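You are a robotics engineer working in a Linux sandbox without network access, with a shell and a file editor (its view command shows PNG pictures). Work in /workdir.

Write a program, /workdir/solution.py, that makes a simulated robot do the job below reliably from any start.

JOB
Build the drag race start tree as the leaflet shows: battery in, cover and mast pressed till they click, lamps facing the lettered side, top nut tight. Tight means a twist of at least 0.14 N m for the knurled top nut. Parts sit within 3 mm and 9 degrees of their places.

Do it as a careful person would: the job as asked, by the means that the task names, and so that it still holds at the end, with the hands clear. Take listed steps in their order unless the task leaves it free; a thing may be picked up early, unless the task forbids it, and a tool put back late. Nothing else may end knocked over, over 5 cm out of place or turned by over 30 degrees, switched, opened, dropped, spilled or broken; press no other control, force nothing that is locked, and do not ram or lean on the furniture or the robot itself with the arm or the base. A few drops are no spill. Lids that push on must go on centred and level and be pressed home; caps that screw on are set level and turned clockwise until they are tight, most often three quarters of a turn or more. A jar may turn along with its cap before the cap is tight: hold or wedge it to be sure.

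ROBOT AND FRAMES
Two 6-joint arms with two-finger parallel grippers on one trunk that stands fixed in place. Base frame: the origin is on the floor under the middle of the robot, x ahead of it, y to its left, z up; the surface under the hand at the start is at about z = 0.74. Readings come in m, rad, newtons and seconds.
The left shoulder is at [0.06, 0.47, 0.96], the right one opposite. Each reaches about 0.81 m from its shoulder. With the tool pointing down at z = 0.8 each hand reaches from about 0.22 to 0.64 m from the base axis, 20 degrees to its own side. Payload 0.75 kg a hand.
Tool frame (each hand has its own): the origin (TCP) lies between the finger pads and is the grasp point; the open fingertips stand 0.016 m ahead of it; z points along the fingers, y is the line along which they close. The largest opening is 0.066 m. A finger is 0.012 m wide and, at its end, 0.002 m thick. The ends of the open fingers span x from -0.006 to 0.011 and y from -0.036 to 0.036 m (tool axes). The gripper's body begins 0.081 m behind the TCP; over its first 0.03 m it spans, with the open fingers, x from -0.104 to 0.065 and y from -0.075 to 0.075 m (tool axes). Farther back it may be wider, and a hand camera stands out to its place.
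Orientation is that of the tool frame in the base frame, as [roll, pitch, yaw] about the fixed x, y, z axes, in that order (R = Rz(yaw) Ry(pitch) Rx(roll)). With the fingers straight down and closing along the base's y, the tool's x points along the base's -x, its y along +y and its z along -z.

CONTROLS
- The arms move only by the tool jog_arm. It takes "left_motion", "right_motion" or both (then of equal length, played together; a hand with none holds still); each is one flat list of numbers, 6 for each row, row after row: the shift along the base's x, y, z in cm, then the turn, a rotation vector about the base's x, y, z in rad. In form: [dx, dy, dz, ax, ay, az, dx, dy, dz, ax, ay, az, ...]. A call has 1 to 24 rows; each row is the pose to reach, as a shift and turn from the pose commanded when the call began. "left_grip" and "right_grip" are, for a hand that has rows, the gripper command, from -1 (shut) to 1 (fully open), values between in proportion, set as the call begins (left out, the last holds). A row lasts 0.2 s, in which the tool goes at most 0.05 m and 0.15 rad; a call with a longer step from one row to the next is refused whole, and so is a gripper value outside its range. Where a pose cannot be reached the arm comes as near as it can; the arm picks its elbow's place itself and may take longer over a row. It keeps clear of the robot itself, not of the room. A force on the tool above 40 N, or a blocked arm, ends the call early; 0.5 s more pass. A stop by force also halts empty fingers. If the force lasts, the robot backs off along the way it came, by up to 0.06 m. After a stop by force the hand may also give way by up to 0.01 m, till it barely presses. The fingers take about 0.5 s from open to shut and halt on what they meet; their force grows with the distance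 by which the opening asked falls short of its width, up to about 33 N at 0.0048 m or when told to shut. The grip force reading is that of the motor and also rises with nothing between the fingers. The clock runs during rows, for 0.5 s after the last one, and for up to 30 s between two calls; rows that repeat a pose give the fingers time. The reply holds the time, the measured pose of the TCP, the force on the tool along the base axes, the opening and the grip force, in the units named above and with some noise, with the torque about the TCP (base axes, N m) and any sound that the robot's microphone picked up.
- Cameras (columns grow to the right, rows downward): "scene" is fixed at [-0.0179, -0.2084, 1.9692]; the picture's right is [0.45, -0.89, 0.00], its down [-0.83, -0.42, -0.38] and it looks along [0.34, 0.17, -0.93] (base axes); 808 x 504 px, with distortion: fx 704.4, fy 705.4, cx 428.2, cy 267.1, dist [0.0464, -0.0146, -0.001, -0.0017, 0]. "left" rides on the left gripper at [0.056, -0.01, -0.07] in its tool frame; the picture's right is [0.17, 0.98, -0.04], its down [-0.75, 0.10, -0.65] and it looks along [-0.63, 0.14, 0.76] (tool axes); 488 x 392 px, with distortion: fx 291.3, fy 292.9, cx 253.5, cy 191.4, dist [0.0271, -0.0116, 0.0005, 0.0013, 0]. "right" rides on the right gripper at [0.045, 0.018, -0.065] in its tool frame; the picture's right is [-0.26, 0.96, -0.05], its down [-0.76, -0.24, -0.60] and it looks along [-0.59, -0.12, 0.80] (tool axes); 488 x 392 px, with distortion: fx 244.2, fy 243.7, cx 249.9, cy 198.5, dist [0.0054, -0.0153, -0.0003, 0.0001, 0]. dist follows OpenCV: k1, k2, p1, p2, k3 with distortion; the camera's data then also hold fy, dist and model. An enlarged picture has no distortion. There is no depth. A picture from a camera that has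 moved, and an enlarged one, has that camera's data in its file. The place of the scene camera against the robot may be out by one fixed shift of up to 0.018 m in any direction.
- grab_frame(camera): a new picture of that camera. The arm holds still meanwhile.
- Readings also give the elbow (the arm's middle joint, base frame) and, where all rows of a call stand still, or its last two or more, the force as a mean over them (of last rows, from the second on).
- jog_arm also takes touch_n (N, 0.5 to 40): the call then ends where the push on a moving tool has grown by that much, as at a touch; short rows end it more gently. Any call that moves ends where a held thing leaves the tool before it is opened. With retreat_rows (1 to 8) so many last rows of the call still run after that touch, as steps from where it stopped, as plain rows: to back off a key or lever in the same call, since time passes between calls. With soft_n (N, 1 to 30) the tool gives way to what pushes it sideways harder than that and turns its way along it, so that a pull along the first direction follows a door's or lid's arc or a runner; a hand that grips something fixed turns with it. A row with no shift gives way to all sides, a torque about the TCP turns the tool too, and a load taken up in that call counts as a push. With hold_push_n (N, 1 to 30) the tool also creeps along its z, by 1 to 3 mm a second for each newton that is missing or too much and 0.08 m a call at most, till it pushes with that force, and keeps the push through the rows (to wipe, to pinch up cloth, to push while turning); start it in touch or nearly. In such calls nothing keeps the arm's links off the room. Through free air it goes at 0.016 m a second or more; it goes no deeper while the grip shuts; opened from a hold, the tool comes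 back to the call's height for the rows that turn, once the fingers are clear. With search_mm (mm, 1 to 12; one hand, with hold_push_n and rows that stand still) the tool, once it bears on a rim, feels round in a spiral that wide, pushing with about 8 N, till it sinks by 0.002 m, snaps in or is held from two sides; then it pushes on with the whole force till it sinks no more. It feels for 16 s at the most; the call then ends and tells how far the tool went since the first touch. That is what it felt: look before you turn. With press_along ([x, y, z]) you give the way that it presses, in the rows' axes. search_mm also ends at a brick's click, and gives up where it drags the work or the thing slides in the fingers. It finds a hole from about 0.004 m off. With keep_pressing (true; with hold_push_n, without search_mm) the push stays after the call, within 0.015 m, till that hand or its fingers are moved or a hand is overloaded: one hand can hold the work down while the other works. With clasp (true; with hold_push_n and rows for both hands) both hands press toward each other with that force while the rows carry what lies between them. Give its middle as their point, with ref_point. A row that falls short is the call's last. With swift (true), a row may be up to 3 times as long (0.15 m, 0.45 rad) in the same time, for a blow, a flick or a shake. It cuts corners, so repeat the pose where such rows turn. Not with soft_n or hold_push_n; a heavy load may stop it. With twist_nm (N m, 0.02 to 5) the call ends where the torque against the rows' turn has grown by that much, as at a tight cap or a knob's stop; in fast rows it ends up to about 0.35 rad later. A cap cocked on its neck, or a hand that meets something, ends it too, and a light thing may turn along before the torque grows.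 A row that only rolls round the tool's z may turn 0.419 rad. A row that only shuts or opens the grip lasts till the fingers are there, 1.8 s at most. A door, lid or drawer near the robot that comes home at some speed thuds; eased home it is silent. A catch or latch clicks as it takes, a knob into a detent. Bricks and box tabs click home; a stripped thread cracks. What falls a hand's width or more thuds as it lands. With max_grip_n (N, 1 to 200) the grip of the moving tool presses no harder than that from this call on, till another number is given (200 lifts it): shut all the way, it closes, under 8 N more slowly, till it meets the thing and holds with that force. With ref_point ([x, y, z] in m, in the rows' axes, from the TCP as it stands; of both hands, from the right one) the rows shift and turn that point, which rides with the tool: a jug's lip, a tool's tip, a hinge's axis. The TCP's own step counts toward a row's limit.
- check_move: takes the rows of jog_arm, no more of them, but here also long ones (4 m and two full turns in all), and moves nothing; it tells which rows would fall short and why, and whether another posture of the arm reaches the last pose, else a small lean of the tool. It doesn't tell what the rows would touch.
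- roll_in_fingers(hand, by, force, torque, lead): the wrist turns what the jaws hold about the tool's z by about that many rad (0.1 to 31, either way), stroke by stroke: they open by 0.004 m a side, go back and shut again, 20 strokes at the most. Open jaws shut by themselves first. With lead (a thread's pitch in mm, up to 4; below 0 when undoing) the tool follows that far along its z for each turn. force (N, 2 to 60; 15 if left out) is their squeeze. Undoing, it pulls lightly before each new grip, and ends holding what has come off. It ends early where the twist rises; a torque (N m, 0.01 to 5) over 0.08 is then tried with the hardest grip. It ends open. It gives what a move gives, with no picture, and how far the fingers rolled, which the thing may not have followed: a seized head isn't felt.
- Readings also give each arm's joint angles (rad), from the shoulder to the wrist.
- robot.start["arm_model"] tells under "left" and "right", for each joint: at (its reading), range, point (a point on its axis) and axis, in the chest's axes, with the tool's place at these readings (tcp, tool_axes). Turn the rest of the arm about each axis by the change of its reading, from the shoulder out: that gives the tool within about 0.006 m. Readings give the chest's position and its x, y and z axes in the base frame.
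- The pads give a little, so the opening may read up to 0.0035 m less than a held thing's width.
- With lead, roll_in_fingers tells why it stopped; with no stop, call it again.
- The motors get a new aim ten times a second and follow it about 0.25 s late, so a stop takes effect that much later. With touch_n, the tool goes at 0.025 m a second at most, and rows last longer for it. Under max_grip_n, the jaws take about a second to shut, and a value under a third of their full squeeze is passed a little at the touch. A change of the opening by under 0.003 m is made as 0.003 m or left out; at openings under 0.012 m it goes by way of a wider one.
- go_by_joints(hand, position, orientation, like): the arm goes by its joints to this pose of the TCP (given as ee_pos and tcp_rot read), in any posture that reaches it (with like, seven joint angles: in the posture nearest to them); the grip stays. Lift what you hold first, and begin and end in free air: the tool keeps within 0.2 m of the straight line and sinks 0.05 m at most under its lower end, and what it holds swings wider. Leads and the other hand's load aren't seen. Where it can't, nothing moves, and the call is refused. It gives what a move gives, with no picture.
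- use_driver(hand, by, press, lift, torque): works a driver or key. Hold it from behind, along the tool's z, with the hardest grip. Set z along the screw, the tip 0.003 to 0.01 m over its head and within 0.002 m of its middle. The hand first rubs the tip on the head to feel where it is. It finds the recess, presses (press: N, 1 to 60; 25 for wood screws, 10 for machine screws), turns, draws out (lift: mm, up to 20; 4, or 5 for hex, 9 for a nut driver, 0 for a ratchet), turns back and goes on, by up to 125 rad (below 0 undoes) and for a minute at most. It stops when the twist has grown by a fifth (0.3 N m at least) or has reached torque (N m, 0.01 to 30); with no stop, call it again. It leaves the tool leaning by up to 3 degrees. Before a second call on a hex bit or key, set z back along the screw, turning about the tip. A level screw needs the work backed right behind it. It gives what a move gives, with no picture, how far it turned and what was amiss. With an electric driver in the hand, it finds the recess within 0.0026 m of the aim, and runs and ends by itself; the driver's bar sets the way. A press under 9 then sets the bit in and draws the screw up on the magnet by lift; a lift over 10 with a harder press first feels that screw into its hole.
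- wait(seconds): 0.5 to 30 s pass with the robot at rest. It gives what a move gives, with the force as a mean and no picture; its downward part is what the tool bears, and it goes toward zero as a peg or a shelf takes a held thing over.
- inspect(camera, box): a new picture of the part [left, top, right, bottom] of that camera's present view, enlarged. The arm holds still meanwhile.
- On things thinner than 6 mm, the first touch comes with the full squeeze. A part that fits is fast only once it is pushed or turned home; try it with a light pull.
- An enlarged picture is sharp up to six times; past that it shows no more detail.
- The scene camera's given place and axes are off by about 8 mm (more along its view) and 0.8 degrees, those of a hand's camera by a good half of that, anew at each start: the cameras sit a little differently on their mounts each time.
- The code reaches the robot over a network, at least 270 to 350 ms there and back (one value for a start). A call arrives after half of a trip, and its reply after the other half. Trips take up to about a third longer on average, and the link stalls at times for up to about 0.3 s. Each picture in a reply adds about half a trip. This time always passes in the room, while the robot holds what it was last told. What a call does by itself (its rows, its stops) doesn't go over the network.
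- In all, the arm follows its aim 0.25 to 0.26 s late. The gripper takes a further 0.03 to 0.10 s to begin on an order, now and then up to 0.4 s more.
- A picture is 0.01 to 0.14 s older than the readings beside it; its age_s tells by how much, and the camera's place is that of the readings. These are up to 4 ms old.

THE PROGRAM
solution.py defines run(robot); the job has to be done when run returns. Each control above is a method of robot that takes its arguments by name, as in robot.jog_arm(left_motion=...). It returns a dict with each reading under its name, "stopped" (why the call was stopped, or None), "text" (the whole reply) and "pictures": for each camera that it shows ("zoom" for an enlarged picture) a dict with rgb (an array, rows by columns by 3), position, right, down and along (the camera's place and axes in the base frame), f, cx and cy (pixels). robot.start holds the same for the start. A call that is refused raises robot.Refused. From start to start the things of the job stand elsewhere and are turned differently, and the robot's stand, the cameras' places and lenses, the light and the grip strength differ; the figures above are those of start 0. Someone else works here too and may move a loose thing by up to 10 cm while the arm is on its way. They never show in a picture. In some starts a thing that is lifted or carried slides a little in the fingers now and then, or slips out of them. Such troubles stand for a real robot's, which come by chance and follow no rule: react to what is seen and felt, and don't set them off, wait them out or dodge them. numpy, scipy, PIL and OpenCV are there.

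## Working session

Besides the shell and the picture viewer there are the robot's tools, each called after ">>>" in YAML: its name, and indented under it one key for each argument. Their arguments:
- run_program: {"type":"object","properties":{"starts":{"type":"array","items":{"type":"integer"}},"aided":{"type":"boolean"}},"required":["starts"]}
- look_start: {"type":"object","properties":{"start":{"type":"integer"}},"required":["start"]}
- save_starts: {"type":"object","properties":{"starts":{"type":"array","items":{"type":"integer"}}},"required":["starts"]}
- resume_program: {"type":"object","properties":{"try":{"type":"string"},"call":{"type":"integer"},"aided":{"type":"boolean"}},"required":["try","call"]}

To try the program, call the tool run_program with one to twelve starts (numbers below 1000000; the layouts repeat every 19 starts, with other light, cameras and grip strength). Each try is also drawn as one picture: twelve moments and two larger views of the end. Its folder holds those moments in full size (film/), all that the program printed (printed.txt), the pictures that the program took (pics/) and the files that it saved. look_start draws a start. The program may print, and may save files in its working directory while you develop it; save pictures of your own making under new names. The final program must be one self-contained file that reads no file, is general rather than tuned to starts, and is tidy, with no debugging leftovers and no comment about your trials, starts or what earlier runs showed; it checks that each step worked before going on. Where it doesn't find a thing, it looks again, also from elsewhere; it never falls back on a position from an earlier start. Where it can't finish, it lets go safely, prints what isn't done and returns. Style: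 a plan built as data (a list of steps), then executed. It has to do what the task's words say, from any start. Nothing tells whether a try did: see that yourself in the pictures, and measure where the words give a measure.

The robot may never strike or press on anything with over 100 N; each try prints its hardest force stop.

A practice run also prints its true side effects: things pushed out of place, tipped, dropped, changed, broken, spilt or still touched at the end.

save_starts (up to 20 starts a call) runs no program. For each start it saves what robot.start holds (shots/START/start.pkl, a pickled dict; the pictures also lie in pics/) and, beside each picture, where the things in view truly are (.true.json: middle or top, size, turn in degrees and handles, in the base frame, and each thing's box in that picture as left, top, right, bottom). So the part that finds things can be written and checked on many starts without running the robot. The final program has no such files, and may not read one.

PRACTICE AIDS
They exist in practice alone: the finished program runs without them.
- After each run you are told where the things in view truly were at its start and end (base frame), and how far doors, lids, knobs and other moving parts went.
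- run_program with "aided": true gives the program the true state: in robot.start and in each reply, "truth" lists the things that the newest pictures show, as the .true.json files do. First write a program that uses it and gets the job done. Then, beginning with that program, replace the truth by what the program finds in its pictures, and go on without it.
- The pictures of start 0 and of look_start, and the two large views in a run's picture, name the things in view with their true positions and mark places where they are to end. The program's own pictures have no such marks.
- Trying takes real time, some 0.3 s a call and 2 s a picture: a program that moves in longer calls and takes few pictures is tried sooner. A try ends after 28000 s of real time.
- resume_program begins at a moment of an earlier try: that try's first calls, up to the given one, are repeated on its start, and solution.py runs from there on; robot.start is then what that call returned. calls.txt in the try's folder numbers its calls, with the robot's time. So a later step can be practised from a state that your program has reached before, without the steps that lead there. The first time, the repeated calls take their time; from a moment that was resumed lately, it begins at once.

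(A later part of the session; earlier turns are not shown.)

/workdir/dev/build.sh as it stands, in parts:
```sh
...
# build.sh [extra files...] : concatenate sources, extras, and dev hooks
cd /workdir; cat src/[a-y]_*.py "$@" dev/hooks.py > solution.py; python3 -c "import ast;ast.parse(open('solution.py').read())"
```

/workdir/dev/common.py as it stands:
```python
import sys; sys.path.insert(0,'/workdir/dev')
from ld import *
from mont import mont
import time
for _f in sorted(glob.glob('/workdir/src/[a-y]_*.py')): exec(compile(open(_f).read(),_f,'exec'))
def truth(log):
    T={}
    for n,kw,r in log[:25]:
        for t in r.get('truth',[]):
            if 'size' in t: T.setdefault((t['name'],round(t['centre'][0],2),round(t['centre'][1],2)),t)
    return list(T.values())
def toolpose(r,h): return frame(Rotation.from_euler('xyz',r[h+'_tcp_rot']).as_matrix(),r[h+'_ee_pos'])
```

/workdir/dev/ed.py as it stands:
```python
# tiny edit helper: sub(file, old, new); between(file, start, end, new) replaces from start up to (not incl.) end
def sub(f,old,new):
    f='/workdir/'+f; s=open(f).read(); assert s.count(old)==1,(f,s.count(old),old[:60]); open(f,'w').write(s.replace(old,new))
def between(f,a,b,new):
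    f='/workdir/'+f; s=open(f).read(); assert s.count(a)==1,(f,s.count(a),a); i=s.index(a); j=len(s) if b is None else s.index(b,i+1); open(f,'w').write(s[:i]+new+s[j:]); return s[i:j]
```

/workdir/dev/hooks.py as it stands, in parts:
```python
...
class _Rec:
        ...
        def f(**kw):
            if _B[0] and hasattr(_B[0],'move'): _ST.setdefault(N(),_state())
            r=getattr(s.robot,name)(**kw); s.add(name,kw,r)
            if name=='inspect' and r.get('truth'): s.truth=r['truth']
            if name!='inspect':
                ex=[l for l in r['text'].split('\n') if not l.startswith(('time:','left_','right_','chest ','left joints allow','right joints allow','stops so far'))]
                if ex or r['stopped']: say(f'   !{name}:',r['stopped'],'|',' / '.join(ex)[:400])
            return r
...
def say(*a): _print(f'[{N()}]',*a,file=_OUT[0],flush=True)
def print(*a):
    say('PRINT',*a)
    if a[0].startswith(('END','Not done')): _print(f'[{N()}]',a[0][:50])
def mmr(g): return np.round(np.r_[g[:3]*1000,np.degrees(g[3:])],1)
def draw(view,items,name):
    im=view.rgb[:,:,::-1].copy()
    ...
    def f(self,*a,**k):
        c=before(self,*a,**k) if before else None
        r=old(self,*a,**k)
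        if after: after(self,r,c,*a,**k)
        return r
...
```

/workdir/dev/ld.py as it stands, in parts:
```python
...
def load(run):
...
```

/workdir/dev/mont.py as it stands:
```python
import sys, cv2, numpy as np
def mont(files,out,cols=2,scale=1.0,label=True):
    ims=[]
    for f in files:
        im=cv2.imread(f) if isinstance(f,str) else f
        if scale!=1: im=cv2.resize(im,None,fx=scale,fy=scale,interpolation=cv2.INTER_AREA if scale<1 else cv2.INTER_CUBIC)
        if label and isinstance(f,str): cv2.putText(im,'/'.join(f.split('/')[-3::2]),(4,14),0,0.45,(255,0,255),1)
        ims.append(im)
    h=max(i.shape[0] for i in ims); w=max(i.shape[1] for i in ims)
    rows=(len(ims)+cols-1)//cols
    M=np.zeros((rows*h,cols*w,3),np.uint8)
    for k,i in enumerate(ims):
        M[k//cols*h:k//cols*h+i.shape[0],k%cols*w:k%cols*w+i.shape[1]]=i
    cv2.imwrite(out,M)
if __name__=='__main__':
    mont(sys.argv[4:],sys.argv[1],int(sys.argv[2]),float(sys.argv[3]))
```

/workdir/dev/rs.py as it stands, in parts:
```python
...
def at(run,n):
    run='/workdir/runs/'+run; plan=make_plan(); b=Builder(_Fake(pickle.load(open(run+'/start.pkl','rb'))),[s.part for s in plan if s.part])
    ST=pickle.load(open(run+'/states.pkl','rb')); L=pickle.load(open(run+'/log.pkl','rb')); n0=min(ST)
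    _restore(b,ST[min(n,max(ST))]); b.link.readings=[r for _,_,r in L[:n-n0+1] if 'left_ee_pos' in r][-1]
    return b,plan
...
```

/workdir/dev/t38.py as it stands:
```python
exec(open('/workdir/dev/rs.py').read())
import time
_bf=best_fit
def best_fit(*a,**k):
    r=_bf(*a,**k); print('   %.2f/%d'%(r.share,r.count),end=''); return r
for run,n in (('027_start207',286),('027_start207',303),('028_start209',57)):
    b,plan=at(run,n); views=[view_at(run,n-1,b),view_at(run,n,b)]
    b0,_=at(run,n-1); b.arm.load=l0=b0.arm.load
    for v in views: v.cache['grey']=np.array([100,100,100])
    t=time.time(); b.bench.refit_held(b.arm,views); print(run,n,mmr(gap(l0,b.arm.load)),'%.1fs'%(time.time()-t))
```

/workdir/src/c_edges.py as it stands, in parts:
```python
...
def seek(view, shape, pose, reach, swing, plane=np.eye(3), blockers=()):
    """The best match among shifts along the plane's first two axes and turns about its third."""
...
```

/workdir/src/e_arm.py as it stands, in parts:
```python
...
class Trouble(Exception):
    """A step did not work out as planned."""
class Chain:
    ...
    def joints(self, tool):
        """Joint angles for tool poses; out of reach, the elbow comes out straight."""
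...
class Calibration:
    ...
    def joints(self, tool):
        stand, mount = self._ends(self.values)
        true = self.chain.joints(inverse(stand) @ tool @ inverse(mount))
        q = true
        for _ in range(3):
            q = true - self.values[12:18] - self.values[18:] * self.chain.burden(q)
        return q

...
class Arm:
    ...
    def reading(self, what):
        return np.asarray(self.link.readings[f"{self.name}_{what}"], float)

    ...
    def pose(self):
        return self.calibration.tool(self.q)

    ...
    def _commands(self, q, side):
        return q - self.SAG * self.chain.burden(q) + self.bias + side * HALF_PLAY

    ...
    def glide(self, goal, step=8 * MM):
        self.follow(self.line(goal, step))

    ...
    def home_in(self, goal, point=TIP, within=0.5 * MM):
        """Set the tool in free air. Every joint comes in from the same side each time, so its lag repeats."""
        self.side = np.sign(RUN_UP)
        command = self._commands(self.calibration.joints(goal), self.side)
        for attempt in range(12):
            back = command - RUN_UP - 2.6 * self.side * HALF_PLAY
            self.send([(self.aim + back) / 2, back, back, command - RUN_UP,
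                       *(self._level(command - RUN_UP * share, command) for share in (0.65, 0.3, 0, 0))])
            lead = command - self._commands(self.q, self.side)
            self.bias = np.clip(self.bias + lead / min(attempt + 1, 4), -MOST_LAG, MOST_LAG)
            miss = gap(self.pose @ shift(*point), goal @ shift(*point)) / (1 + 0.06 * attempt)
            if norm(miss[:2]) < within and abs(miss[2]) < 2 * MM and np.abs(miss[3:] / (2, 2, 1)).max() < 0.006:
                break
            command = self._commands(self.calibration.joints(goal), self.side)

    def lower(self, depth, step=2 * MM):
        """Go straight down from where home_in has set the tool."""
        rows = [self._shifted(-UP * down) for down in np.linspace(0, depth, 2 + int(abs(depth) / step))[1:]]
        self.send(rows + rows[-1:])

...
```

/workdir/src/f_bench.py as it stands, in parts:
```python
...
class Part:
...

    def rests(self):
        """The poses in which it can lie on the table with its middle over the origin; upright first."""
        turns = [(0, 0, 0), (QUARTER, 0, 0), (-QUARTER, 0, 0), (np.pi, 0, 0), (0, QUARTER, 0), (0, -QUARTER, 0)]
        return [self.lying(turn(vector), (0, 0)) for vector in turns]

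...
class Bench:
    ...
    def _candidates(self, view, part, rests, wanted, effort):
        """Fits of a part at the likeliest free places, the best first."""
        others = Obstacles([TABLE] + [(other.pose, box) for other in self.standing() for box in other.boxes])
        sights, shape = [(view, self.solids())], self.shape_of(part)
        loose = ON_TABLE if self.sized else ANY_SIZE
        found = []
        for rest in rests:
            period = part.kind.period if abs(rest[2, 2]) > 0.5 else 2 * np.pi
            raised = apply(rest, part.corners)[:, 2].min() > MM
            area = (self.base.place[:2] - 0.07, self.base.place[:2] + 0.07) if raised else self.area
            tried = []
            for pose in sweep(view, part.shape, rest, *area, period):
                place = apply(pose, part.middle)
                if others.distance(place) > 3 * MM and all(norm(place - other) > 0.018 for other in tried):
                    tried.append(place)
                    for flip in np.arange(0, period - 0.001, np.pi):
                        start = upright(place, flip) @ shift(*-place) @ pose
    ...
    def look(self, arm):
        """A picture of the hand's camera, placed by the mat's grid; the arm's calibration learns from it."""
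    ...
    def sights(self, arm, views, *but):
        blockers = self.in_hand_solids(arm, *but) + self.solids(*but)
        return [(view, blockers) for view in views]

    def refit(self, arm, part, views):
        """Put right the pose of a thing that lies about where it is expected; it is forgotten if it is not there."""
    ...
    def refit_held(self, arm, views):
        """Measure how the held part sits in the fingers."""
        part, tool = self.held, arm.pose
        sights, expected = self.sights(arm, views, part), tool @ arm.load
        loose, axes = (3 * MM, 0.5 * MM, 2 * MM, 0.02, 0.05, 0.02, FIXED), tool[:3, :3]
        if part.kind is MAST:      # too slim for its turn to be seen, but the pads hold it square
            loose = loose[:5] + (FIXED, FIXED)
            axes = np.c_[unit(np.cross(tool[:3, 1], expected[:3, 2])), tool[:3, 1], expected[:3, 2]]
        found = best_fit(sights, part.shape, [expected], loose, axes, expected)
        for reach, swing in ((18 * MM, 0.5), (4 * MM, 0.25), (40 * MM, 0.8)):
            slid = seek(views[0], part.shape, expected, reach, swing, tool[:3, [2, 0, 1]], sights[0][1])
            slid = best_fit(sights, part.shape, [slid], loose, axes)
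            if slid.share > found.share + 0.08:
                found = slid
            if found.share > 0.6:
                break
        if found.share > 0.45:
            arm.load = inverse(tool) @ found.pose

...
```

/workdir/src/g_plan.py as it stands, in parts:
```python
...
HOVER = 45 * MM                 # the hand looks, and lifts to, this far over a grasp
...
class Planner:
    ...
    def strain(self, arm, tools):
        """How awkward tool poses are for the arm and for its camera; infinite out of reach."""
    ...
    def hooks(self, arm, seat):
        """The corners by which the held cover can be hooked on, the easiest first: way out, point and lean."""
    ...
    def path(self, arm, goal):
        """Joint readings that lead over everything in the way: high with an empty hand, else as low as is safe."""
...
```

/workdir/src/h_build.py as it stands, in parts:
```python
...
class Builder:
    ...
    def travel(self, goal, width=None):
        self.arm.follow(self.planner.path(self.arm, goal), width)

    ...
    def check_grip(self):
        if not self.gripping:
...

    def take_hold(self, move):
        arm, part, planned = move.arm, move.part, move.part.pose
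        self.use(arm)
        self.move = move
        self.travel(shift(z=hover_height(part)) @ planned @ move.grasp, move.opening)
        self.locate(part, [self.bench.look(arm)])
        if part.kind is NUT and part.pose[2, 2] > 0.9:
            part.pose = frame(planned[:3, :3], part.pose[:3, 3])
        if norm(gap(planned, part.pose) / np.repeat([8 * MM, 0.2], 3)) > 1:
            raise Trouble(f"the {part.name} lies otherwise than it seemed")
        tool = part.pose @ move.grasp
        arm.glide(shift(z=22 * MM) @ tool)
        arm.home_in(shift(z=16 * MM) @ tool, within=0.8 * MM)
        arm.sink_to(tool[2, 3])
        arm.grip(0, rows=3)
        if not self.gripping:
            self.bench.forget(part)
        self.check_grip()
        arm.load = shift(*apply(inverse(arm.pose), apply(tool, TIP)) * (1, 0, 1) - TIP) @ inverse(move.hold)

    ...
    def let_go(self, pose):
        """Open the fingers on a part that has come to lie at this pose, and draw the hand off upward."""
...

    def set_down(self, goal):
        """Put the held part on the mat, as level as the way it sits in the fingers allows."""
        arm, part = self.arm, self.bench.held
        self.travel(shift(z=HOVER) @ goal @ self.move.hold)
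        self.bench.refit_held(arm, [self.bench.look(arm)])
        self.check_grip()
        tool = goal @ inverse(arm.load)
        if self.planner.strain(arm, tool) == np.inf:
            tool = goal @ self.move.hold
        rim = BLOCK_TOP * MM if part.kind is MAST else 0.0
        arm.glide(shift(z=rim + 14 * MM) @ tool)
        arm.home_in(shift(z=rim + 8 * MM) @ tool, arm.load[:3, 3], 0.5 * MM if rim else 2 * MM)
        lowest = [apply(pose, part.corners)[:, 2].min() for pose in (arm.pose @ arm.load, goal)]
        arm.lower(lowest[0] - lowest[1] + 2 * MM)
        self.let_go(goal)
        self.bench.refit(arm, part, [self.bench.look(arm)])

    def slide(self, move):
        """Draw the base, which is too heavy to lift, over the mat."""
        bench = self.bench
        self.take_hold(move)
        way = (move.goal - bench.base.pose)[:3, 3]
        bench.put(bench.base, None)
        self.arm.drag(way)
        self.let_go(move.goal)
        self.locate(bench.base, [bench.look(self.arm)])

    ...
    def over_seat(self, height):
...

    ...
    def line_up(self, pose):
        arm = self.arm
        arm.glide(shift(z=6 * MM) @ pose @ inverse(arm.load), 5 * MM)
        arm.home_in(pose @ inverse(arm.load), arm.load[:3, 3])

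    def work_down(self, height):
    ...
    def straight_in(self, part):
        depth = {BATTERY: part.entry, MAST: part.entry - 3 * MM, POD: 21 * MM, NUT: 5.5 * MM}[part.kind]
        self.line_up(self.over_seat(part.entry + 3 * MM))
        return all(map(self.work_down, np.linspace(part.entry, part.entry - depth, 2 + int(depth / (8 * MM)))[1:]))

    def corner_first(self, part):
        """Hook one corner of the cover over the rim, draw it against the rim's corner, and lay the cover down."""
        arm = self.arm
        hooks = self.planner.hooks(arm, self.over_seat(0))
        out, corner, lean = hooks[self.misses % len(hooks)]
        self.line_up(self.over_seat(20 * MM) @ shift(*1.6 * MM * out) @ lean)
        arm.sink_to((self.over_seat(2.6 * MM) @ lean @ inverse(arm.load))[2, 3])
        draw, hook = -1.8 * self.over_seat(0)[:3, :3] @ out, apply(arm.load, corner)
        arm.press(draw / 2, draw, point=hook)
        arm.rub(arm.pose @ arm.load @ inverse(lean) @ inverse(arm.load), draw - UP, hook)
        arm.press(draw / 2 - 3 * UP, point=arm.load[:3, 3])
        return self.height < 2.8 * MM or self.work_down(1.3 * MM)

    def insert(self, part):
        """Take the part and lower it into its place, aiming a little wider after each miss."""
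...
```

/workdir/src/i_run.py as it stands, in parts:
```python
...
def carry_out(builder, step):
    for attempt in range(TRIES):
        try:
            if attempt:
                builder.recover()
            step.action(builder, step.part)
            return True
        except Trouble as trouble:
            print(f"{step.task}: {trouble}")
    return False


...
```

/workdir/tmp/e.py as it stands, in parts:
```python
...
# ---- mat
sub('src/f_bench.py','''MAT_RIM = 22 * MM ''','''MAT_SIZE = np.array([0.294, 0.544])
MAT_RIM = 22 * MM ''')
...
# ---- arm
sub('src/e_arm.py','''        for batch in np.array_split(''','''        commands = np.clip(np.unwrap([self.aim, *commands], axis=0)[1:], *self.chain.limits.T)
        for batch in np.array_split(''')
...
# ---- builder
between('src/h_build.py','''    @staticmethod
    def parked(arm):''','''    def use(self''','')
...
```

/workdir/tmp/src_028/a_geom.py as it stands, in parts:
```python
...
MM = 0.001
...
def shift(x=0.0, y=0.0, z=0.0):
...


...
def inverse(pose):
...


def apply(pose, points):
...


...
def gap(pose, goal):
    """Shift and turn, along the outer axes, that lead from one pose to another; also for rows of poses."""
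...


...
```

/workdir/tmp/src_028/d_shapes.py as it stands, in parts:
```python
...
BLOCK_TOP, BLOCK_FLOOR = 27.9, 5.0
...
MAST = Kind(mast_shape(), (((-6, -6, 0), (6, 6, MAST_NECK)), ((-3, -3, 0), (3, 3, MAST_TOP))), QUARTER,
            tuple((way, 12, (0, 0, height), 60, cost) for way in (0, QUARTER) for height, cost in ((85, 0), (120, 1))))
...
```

```bash
cd /workdir && cat > dev/t38c.py <<'E'
exec(open('/workdir/dev/rs.py').read())
run='027_start207'
for n in range(261,277):
    b,plan=at(run,n); a=b.arm
    print(n,mmr(gap(b.over_seat(0),a.pose@a.load)),a.reading('ft_force'),np.round(a.bias*1000,1),np.round((a.aim-a.q)*1000), a.width)
print(b.bench.held.entry,a.q)
E
OMP_NUM_THREADS=1 python3 dev/t38c.py; grep -h "home_in 12 calls" runs/02[678]_start*/trace.txt;  grep -h "home_in" runs/02[678]_start*/trace.txt | awk '{print $3}' | sort -n | uniq -c
```

```text
261 [-1.7  6.5 41.  -5.   1.2  0.5] [1.5 1.9 3.4] [ -5.2   6.  -20.    5.5  17.5  -0.4] [ -0.  -6. -23.   3.  15.   4.] 0.0114
262 [-1.   2.8 33.7  0.1  0.  -0.2] [ 8.1 11.2  1.1] [-8.9  2.8 -1.5  5.3  3.  -8.9] [-14. -31.  -4.   8.  -0. -13.] 0.0114
263 [11.1  0.2 32.4  0.5 -0.7 -0.4] [ 1.6 -1.3 13.1] [ 5.4  6.7 19.9 12.4 -8.3 -3.9] [ 10.  -4.  17.  15. -12.   1.] 0.0114
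264 [ 9.   2.7 33.4  1.5 -0.8 -0.5] [ 7.1  2.4 19.1] [11.6 15.1 20.1 12.4 -2.4 -2.4] [23. 13. 18. 15. -0.  4.] 0.0116
265 [ 3.9  3.5 32.7  1.1 -0.6  0.1] [ 1.7 -2.3 19.8] [12.7 20.  20.9 12.4 -0.9 -0.7] [20. 20. 20. 15. -1.  7.] 0.0116
266 [ 2.8  2.6 31.6  0.8 -0.6 -0.1] [-4.  -8.1 20.2] [12.8 23.2 21.5 13.4 -0.4 -1.2] [18. 23. 21. 19. -3.  2.] 0.0116
267 [ 1.7  4.  31.1  0.8 -0.6  0.3] [-0.9 -4.3 20.2] [12.4 25.9 22.6 13.9  0.2 -0.5] [16. 24. 23. 18. -1.  6.] 0.0116
268 [ 1.8  4.6 30.5  0.8 -0.7  0.3] [ 2.9 -0.6 21.2] [11.5 27.8 24.4 15.2  0.9 -0.5] [14. 23. 27. 22. -1.  4.] 0.0116
269 [ 1.9  4.2 30.   1.  -0.5  0.2] [ 5.6  4.  23.6] [11.6 30.5 24.5 14.7  3.1  0.8] [17. 28. 22. 16.  6.  9.] 0.0116
270 [ 1.8  3.7 29.2  1.  -0.3 -0.1] [ 4.7  2.1 24.5] [11.9 33.  24.3 14.   5.3  0.8] [18. 30. 21. 15.  8.  5.] 0.0116
271 [ 1.3  2.3 29.   0.5 -0.2 -0.2] [ 3.5  0.3 23.2] [12.  34.5 25.9 14.   4.7 -0.2] [17. 29. 28. 17. -1.  1.] 0.0116
272 [ 1.6  3.8 28.5  0.8 -0.3  0. ] [ 3.8  1.4 24.9] [12.1 35.9 27.  13.5  5.8  0. ] [17. 30. 28. 15.  6.  5.] 0.0116
273 [ 0.9  0.2 27.7  0.1 -0.2  0. ] [ 2.9 -0.6 23.6] [12.2 37.4 27.6 14.   4.7  0. ] [17. 31. 27. 18. -2.  5.] 0.0116
274 [ 0.5  2.9 26.7  0.4 -0.2 -0. ] [ 5.   3.2 24.3] [11.8 37.6 29.4 14.   4.6 -0.5] [16. 28. 32. 17.  1.  3.] 0.0116
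275 [ 0.   7.6 17.8  1.  -0.4  0.1] [ 3.7  1.6 25.7] [11.8 37.6 29.4 14.   4.6 -0.5] [12. 33. 37. 16.  3. -1.] 0.012
276 [ 1.   4.5 13.6  0.4 -0.4  0.2] [ 2.  -1.8 22.9] [11.8 37.6 29.4 14.   4.6 -0.5] [15. 26. 30. 17.  6.  3.] 0.0116
0.020966805313253727 [ 0.86  0.84  1.02  0.08  1.16 -0.24]
[138]   home_in 12 calls [ 0.1 -0.6  0.  -0.  -0.  -0.2]
[185]   home_in 12 calls [ 0.1  0.1 -0.4 -0.1 -0.1  0. ]
[612]   home_in 12 calls [ 0.3  1.1 -1.3 -0.1 -0.2 -0. ]
[263]   home_in 12 calls [-1.2  0.6 -0.1  0.2  0.2 -0.1]
[648]   home_in 12 calls [-0.2  0.8  0.9  0.3 -0.1  0.1]
[228]   home_in 12 calls [ 0.2 -0.2  0.1  0.2  0.   0. ]
[553]   home_in 12 calls [ 0.3  0.1  1.6  0.2 -0.1 -0.1]
[618]   home_in 12 calls [ 0.1  0.3 -0.7 -0.1 -0.  -0.2]
[793]   home_in 12 calls [ 0.3  1.5  2.1  0.1 -0.3  0.1]
[274]   home_in 12 calls [ 0.5  2.9  2.7  0.4 -0.2 -0. ]
[388]   home_in 12 calls [-1.1 -0.6 -1.8  0.1  0.1 -0.1]
[177]   home_in 12 calls [ 0.4 -0.3 -1.3  0.   0.  -0.1]
[518]   home_in 12 calls [ 0.3  0.5  1.  -0.2  0.1  0.3]
    165 1
    174 2
    162 3
     91 4
     61 5
     43 6
     27 7
     16 8
     13 9
      6 10
      4 11
     13 12
```

```bash
cd /workdir && cat > dev/t39.py <<'E'
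import pickle,glob,numpy as np,re
F=[]
for d in sorted(glob.glob('/workdir/runs/02[678]_start*')):
    try: L=pickle.load(open(d+'/log.pkl','rb'))
    except Exception: continue
    for l in open(d+'/trace.txt'):
        m=re.match(r'\[(\d+)\]\s+home_in (\d+) calls',l)
        if m:
            n,k=map(int,m.groups())
            for j,i in enumerate(range(n-k+1,n+1)):
                name,kw,r=L[i]; h='left' if 'left_motion' in kw else 'right'
                F.append((r[h+'_ft_force'][2],j,d[-12:],i))
z=np.array([f[0] for f in F]); print(len(z),np.percentile(z,[0,1,50,95,99,99.5]))
print([f for f in sorted(F,reverse=True) if '207' not in f[2]][:25])
E
python3 dev/t39.py; cut -c1-60 tmp/t35_moved.txt
```

```text
2620 [-3.6     0.319   3.1     4.1     4.7    19.7335]
[(24.3, 2, '027_start216', 100), (22.9, 1, '027_start216', 99), (21.7, 4, '027_start216', 102), (21.7, 3, '027_start216', 101), (17.6, 0, '027_start216', 98), (5.3, 2, '027_start212', 63), (5.0, 0, '027_start208', 362), (4.9, 5, '027_start204', 666), (4.9, 1, '028_start213', 395), (4.9, 0, '026_start200', 411), (4.8, 1, '027_start204', 314), (4.7, 3, '028_start216', 620), (4.7, 3, '027_start212', 641), (4.7, 1, '028_start216', 454), (4.7, 0, '028_start215', 409), (4.6, 6, '027_start212', 644), (4.6, 5, '027_start205', 213), (4.6, 3, '027_start220', 787), (4.6, 1, '027_start208', 415), (4.6, 1, '027_start208', 242), (4.6, 1, '027_start204', 802), (4.5, 4, '027_start212', 232), (4.5, 3, '028_start210', 446), (4.5, 2, '028_start218', 52), (4.5, 2, '028_start216', 333)]
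ok 0 1 37s R0 F:bat r48/11L || r26/0 r39/15!7 r12/15 F:red l
ok 1 1 11s R0 || r26/0 r39/0 r12/0 r22/15 r22/0 r22/15 r22/0
ok 2 1 44s R0 F:cov r39/15 MOVED:amber(175,299 r586) R0 F:am
ok 3 1 48s R0 F:cov r39/0 F:whi r22/0 MOVED:nut(58,374 r512)
ok 4 1 34s R0 || l26/0 F:cov r39/0 l39/0 l12/45!12 l22/15 l2
ok 5 1 31s R0 || F:bat l26/0 r26/0 r39/0 r12/0 r22/0 F:gre l
ok 6 1 14s R0 || r26/15 r39/0 r12/0 r22/0 r22/15 r22/0 F:amb
ok 7 1 17s R0 || F:bat l26/30 r26/0 r39/0 r12/0 r22/0 r22/15
ok 8 1 29s R0 F:bat r26/0 F:red l22/0 F:amb r22/0 S:base [-1
```

```bash
cd /workdir && dev/tq 027_start216 80 135
```

```text
[84] cand base 
[84] find: missing ['base'] scale 0.991
[84] cand base 0.58/519 0.56/521
[84] find: missing [] scale 0.991
[84] ===== bring the base within reach t=414
[84] SEARCH
[84] PICK amber pod right w58 tilt15 cost9.3
[88] learn [-0.8 1.3 -3.4 -0.2 0.2 0.2] unc 3.4
[88] refit amber pod True 0.90/293 [0.1 0.1 -0. 0. 0. -0.]
[91] home_in 2 calls [-0.3 -0.6 -1.2 -0.5 -0.1 -0.1]
[93] gripped w 56.2 23.2
[94] SETDOWN amber pod [-81.5 -220.7 0. -0. 0. -53.8]
[96] learn [-0.6 -0.8 -1.6 -0.4 0.4 -0.1] unc 2.7
[96] held amber pod 0.92/310 0.91/310 [-1. -0.1 1.4 -0.2 0. -0.]
[102] home_in 5 calls [0.4 2.2 0.7 0.5 -0.1 -0.2]
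[107] learn [-0. 0.4 0.5 0.3 -0.2 -0.] unc 1.0
[107] refit amber pod True 0.27/322 0.86/321 [-12.9 -3.1 -0. -0. -0. -24.7]
[107] SEARCH
[107] PICK nut right w27 tilt15 cost7.1
[110] learn [-1.1 -0.2 0.5 -0.4 0.3 -0.] unc 1.5
[110] refit nut False 0.10/54 0.18/64 0.20/64 None
[110] PRINT bring the base within reach: the nut is not to be seen where it was
[113] SEARCH
[127] cand nut 0.93/74
[127] find: missing [] scale 0.991
[127] find: missing [] scale 0.991
[127] PRINT bring the base within reach: no way was found to bring the nut within reach
[127] SEARCH
[127] PRINT bring the base within reach: no way was found to bring the nut within reach
[127] SEARCH
[127] PRINT bring the base within reach: no way was found to bring the nut within reach
[127] SEARCH
[127] PRINT bring the base within reach: no way was found to bring the nut within reach
[127] SEARCH
[127] PRINT bring the base within reach: no way was found to bring the nut within reach
[127] SEARCH
[127] PRINT bring the base within reach: no way was found to bring the nut within reach
[127] SEARCH
[127] PRINT bring the base within reach: no way was found to bring the nut within reach
[127] PRINT Not done: bring the base within reach; lay the battery in its bay; press the cover on till it clicks; press the mast in till it clicks; sl
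[127] ===== let go t=532
[127] ===== take the hands clear t=532
[127] PRINT END real 752 s cpu 341 s pics 62
```

```bash
cd /workdir && grep -A8 "SETDOWN mast" runs/0*/trace.txt | cut -c1-150 | head -60; cut -c1-30 tmp/t35_moved.txt | tail -n +10
```

```text
runs/026_start201/trace.txt:[359] SETDOWN mast [0. 0. 0. 0. 0. 0.]
runs/026_start201/trace.txt-[361]     learn [ 0.4 -0.7 -0.7  0.   0.2 -0.1] unc 0.5
runs/026_start201/trace.txt-[361]   held mast 0.73/236 0.78/234 [-1.5  0.3  0.4  0.1 -1.6  0. ]
runs/026_start201/trace.txt-[367]   home_in 5 calls [-0.2  0.4  0.6 -0.   0.1 -0. ]
runs/026_start201/trace.txt-[372]     learn [-0.9 -0.9  0.2 -0.1 -0.1  0.1] unc 0.6
runs/026_start201/trace.txt-[372]   refit mast True 0.50/186 0.67/212 [24.3 11.9 -0.   0.  -0.   2.5]
runs/026_start201/trace.txt-[372] SEARCH
runs/026_start201/trace.txt-[372] PICK mast right w12 tilt15 cost2.9
runs/026_start201/trace.txt-[375]     learn [ 0.9 -0.2 -1.5  0.   0.2 -0. ] unc 0.6
ok 9 1 58s R36 R0 F:bat l26/0 
```

```bash
cd /workdir && dev/tq 026_start201 335 420 | grep -v learn | head -70; ls runs/026_start201 | grep -E "dbg_03[67]"
```

```text
[338] home_in 6 calls [0. -0.2 -0.2 -0.1 -0. 0.2]
[339] lower [0.6 1. 16. 0.1 -0.2 0.] F [2.1 3.5 7.] w 11.5
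[340] lower [1.9 2.5 14.9 0.5 -0.5 -0.1] F [3.2 2.6 12.9] w 11.5
[341] WIGGLE [0.8 0.7 15.8 0.5 -0. -0.6] F [-3.7 -5. 7.9] w 11.5
[342] WIGGLE [-4.1 0.3 13.7 0.2 0.7 -0.8] F [-0.1 1. 8.9] w 11.5
[347] held mast 0.86/340 0.89/331 [-6.4 -0.6 -1.4 0.4 -4. -0.1]
[347] refit base True 0.90/730 [-0. -0. -0. -0. 0. 0.]
[347] mouth 0.94/218 [0. -0. -0.1]
[351] home_in 3 calls [-0.4 -0.1 -0.7 -0.3 0.1 -0.2]
[352] lower [0.5 -0. 16.4 -0.2 -0.1 -0.2] F [2. 1.2 4.4] w 11.5
[353] lower [1.8 2.2 14.7 0.3 -0.4 -0.4] F [4.6 4.7 13.1] w 11.5
[354] WIGGLE [2.3 0.8 14.1 0.2 -0.3 -0.8] F [2.8 4.1 9.5] w 11.5
[355] WIGGLE [2.5 -1.2 11.9 0.1 -0.1 -1.4] F [-4.2 -4.6 3.] w 11.5
[357] PRINT press the mast in till it clicks: the mast did not go in
[359] SETDOWN mast [0. 0. 0. 0. 0. 0.]
[361] held mast 0.73/236 0.78/234 [-1.5 0.3 0.4 0.1 -1.6 0.]
[367] home_in 5 calls [-0.2 0.4 0.6 -0. 0.1 -0.]
[372] refit mast True 0.50/186 0.67/212 [24.3 11.9 -0. 0. -0. 2.5]
[372] SEARCH
[372] PICK mast right w12 tilt15 cost2.9
[375] refit mast True 0.64/275 0.64/275 [-2. 0.7 -0. 0. -0. -1.2]
[379] home_in 3 calls [-0.3 0.6 -0.4 0.1 -0.1 0.1]
[381] PRINT press the mast in till it clicks: the fingers do not hold the mast
[384] SEARCH
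[384] PICK mast right w12 tilt15 cost2.8
[386] refit mast True 0.56/275 0.56/275 0.70/275 [-1.4 1.2 -0.6 0.9 -0.1 -0.6]
[390] home_in 3 calls [-0.1 0.1 0.1 -0.1 0.3 -0.1]
[392] PRINT press the mast in till it clicks: the fingers do not hold the mast
[395] SEARCH
[395] PICK mast right w12 tilt15 cost2.8
[397] refit mast True 0.71/275 [0.2 -0.2 -0. 0. -0. 0.1]
[400] home_in 2 calls [0.8 0.4 1.4 -0. 0. 0.2]
[402] PRINT press the mast in till it clicks: the fingers do not hold the mast
[405] SEARCH
[405] PICK mast right w12 tilt15 cost2.8
[407] refit mast True 0.64/275 0.64/275 [0.8 -0.2 -0. 0. 0. 0.9]
[413] home_in 5 calls [-0.7 -0.4 -1.1 0.2 0.1 -0.2]
[416] PRINT press the mast in till it clicks: the fingers do not hold the mast
[419] SEARCH
[419] PICK mast right w12 tilt15 cost2.8
dbg_0361_held.jpg
dbg_0372_refit_mast.jpg
dbg_0375_refit_mast.jpg
```

```bash
cd /workdir && python3 dev/mont.py tmp/a.png 3 0.5 runs/026_start201/dbg_0361_held.jpg runs/026_start201/dbg_0372_refit_mast.jpg runs/026_start201/dbg_0375_refit_mast.jpg; python3 -c "
import cv2; print(cv2.imread('/workdir/tmp/a.png').shape)"
```

```text
(196, 732, 3)
```

View /workdir/tmp/a.png

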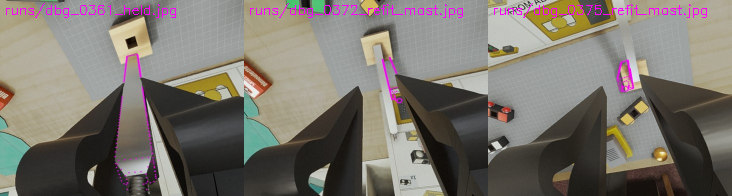

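```bash
cd /workdir && python3 - <<'E'
import sys; sys.path.insert(0,'dev')
from ed import *
sub('src/f_bench.py', '''        for reach, swing in ((18 * MM, 0.5), (4 * MM, 0.25), (40 * MM, 0.8)):
            slid = seek(views[0], part.shape, expected, reach, swing, tool[:3, [2, 0, 1]], sights[0][1])
            slid = best_fit(sights, part.shape, [slid], loose, axes)
            if slid.share > found.share + 0.08:
                found = slid
            if found.share > 0.6:
                break
''','''        for reach, swing in ((18 * MM, 0.5), (4 * MM, 0.25), (35 * MM, 0.8)):
            slid = seek(views[0], part.shape, expected, reach, swing, tool[:3, [2, 0, 1]], sights[0][1])
            slid = best_fit(sights, part.shape, [slid], loose, axes)
            if slid.share > found.share + 0.08:
                found = slid
            if found.share > 0.6:
                break
''')
sub('src/e_arm.py','''        """Set the tool in free air. Every joint comes in from the same side each time, so its lag repeats."""
''','''        """Set the tool in free air; False if it bears on something instead.

        Every joint comes in from the same side each time, so that its lag repeats.
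        """
''')
sub('src/e_arm.py','''            lead = command - self._commands(self.q, self.side)
            self.bias = np.clip(self.bias + lead / min''','''            if self.reading("ft_force")[2] > 10:
                return False
            lead = command - self._commands(self.q, self.side)
            self.bias = np.clip(self.bias + lead / min''')
sub('src/e_arm.py','''                break
            command = self._commands(self.calibration.joints(goal), self.side)
''','''                break
            command = self._commands(self.calibration.joints(goal), self.side)
        return True
''')
sub('src/h_build.py','''        arm.home_in(shift(z=16 * MM) @ tool, within=0.8 * MM)
        arm.sink_to''','''        if not arm.home_in(shift(z=16 * MM) @ tool, within=0.8 * MM):
            raise Trouble(f"something keeps the fingers from the {part.name}")
        arm.sink_to''')
sub('src/h_build.py','''        arm.home_in(pose @ inverse(arm.load), arm.load[:3, 3])
''','''        return arm.home_in(pose @ inverse(arm.load), arm.load[:3, 3])
''')
sub('src/h_build.py','''        self.line_up(self.over_seat(part.entry + 3 * MM))
        return all(map(self.work_down, np.linspace(part.entry, part.entry - depth, 2 + int(depth / (8 * MM)))[1:]))
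''','''        heights = np.linspace(part.entry, part.entry - depth, 2 + int(depth / (8 * MM)))[1:]
        return self.line_up(self.over_seat(part.entry + 3 * MM)) and all(map(self.work_down, heights))
''')
sub('src/h_build.py','''        self.line_up(self.over_seat(20 * MM) @ shift(*1.6 * MM * out) @ lean)
''','''        if not self.line_up(self.over_seat(20 * MM) @ shift(*1.6 * MM * out) @ lean):
            return False
''')
between('src/h_build.py','''    def set_down(self, goal):''','''    def slide(self''','''    def set_down(self, goal):
        """Put the held part on the mat, as level as the way it sits in the fingers allows."""
        arm, part = self.arm, self.bench.held
        rim = BLOCK_TOP * MM if part.kind is MAST else 0.0
        for _ in range(3):
            self.travel(shift(z=HOVER) @ goal @ self.move.hold)
            self.bench.refit_held(arm, [self.bench.look(arm)])
            self.check_grip()
            tool = goal @ inverse(arm.load)
            if self.planner.strain(arm, tool) == np.inf:
                tool = goal @ self.move.hold
            arm.glide(shift(z=rim + 14 * MM) @ tool)
            if arm.home_in(shift(z=rim + 8 * MM) @ tool, arm.load[:3, 3], 0.5 * MM if rim else 2 * MM):
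                arm.lower(part.lowest(arm.pose @ arm.load) - part.lowest(goal) + 2 * MM)
            if part.lowest(arm.pose @ arm.load) < part.lowest(goal) + 7 * MM:
                break
        self.let_go(goal)
        self.bench.refit(arm, part, [self.bench.look(arm)])

''')
sub('src/f_bench.py','''    def rests(self):''','''    def lowest(self, pose):
        return apply(pose, self.corners)[:, 2].min()

    def rests(self):''')
sub('src/f_bench.py','raised = apply(rest, part.corners)[:, 2].min() > MM','raised = part.lowest(rest) > MM')
E
sed -i "s/('028_start209',57)/('028_start209',56)/; s/views=\[view_at(run,n-1,b),view_at(run,n,b)\]/views=[view_at(run,n-1,b),view_at(run,n,b)] if n>99 else [view_at(run,n,b)]/" dev/t38.py;  OMP_NUM_THREADS=1 python3 dev/t38.py
```

```text
   0.09/274   0.41/222   0.16/293   0.53/177027_start207 286 [ 17.5   0.2 -40.7   0.1  20.3   0. ] 2.5s
   0.07/268   0.39/216   0.48/242   0.39/216027_start207 303 [ 24.3   1.1 -23.3   1.   15.9   0. ] 2.9s
   0.26/217   0.27/198   0.83/216028_start209 56 [-2.2  0.  -0.4  8.  -0.1 -1.1] 1.3s
```

```bash
cd /workdir && python3 - <<'E'
import sys; sys.path.insert(0,'dev')
from ed import *
sub('src/i_run.py','        except Trouble as trouble:','        except Exception as trouble:')
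sub('dev/hooks.py','''    say('PRINT',*a)
''','''    say('PRINT',*a)
    import sys; e=sys.exc_info()[1]
    if e is not None and not isinstance(e,Trouble): say('PRINT CRASH: CRASH',_tb.format_exc())
''')
E
dev/build.sh && rm -rf tmp/src_029 && cp -r src tmp/src_029; grep -c . tmp/t35_moved.txt; grep -v '^ok' tmp/t35_moved.txt
```

```text
12
```

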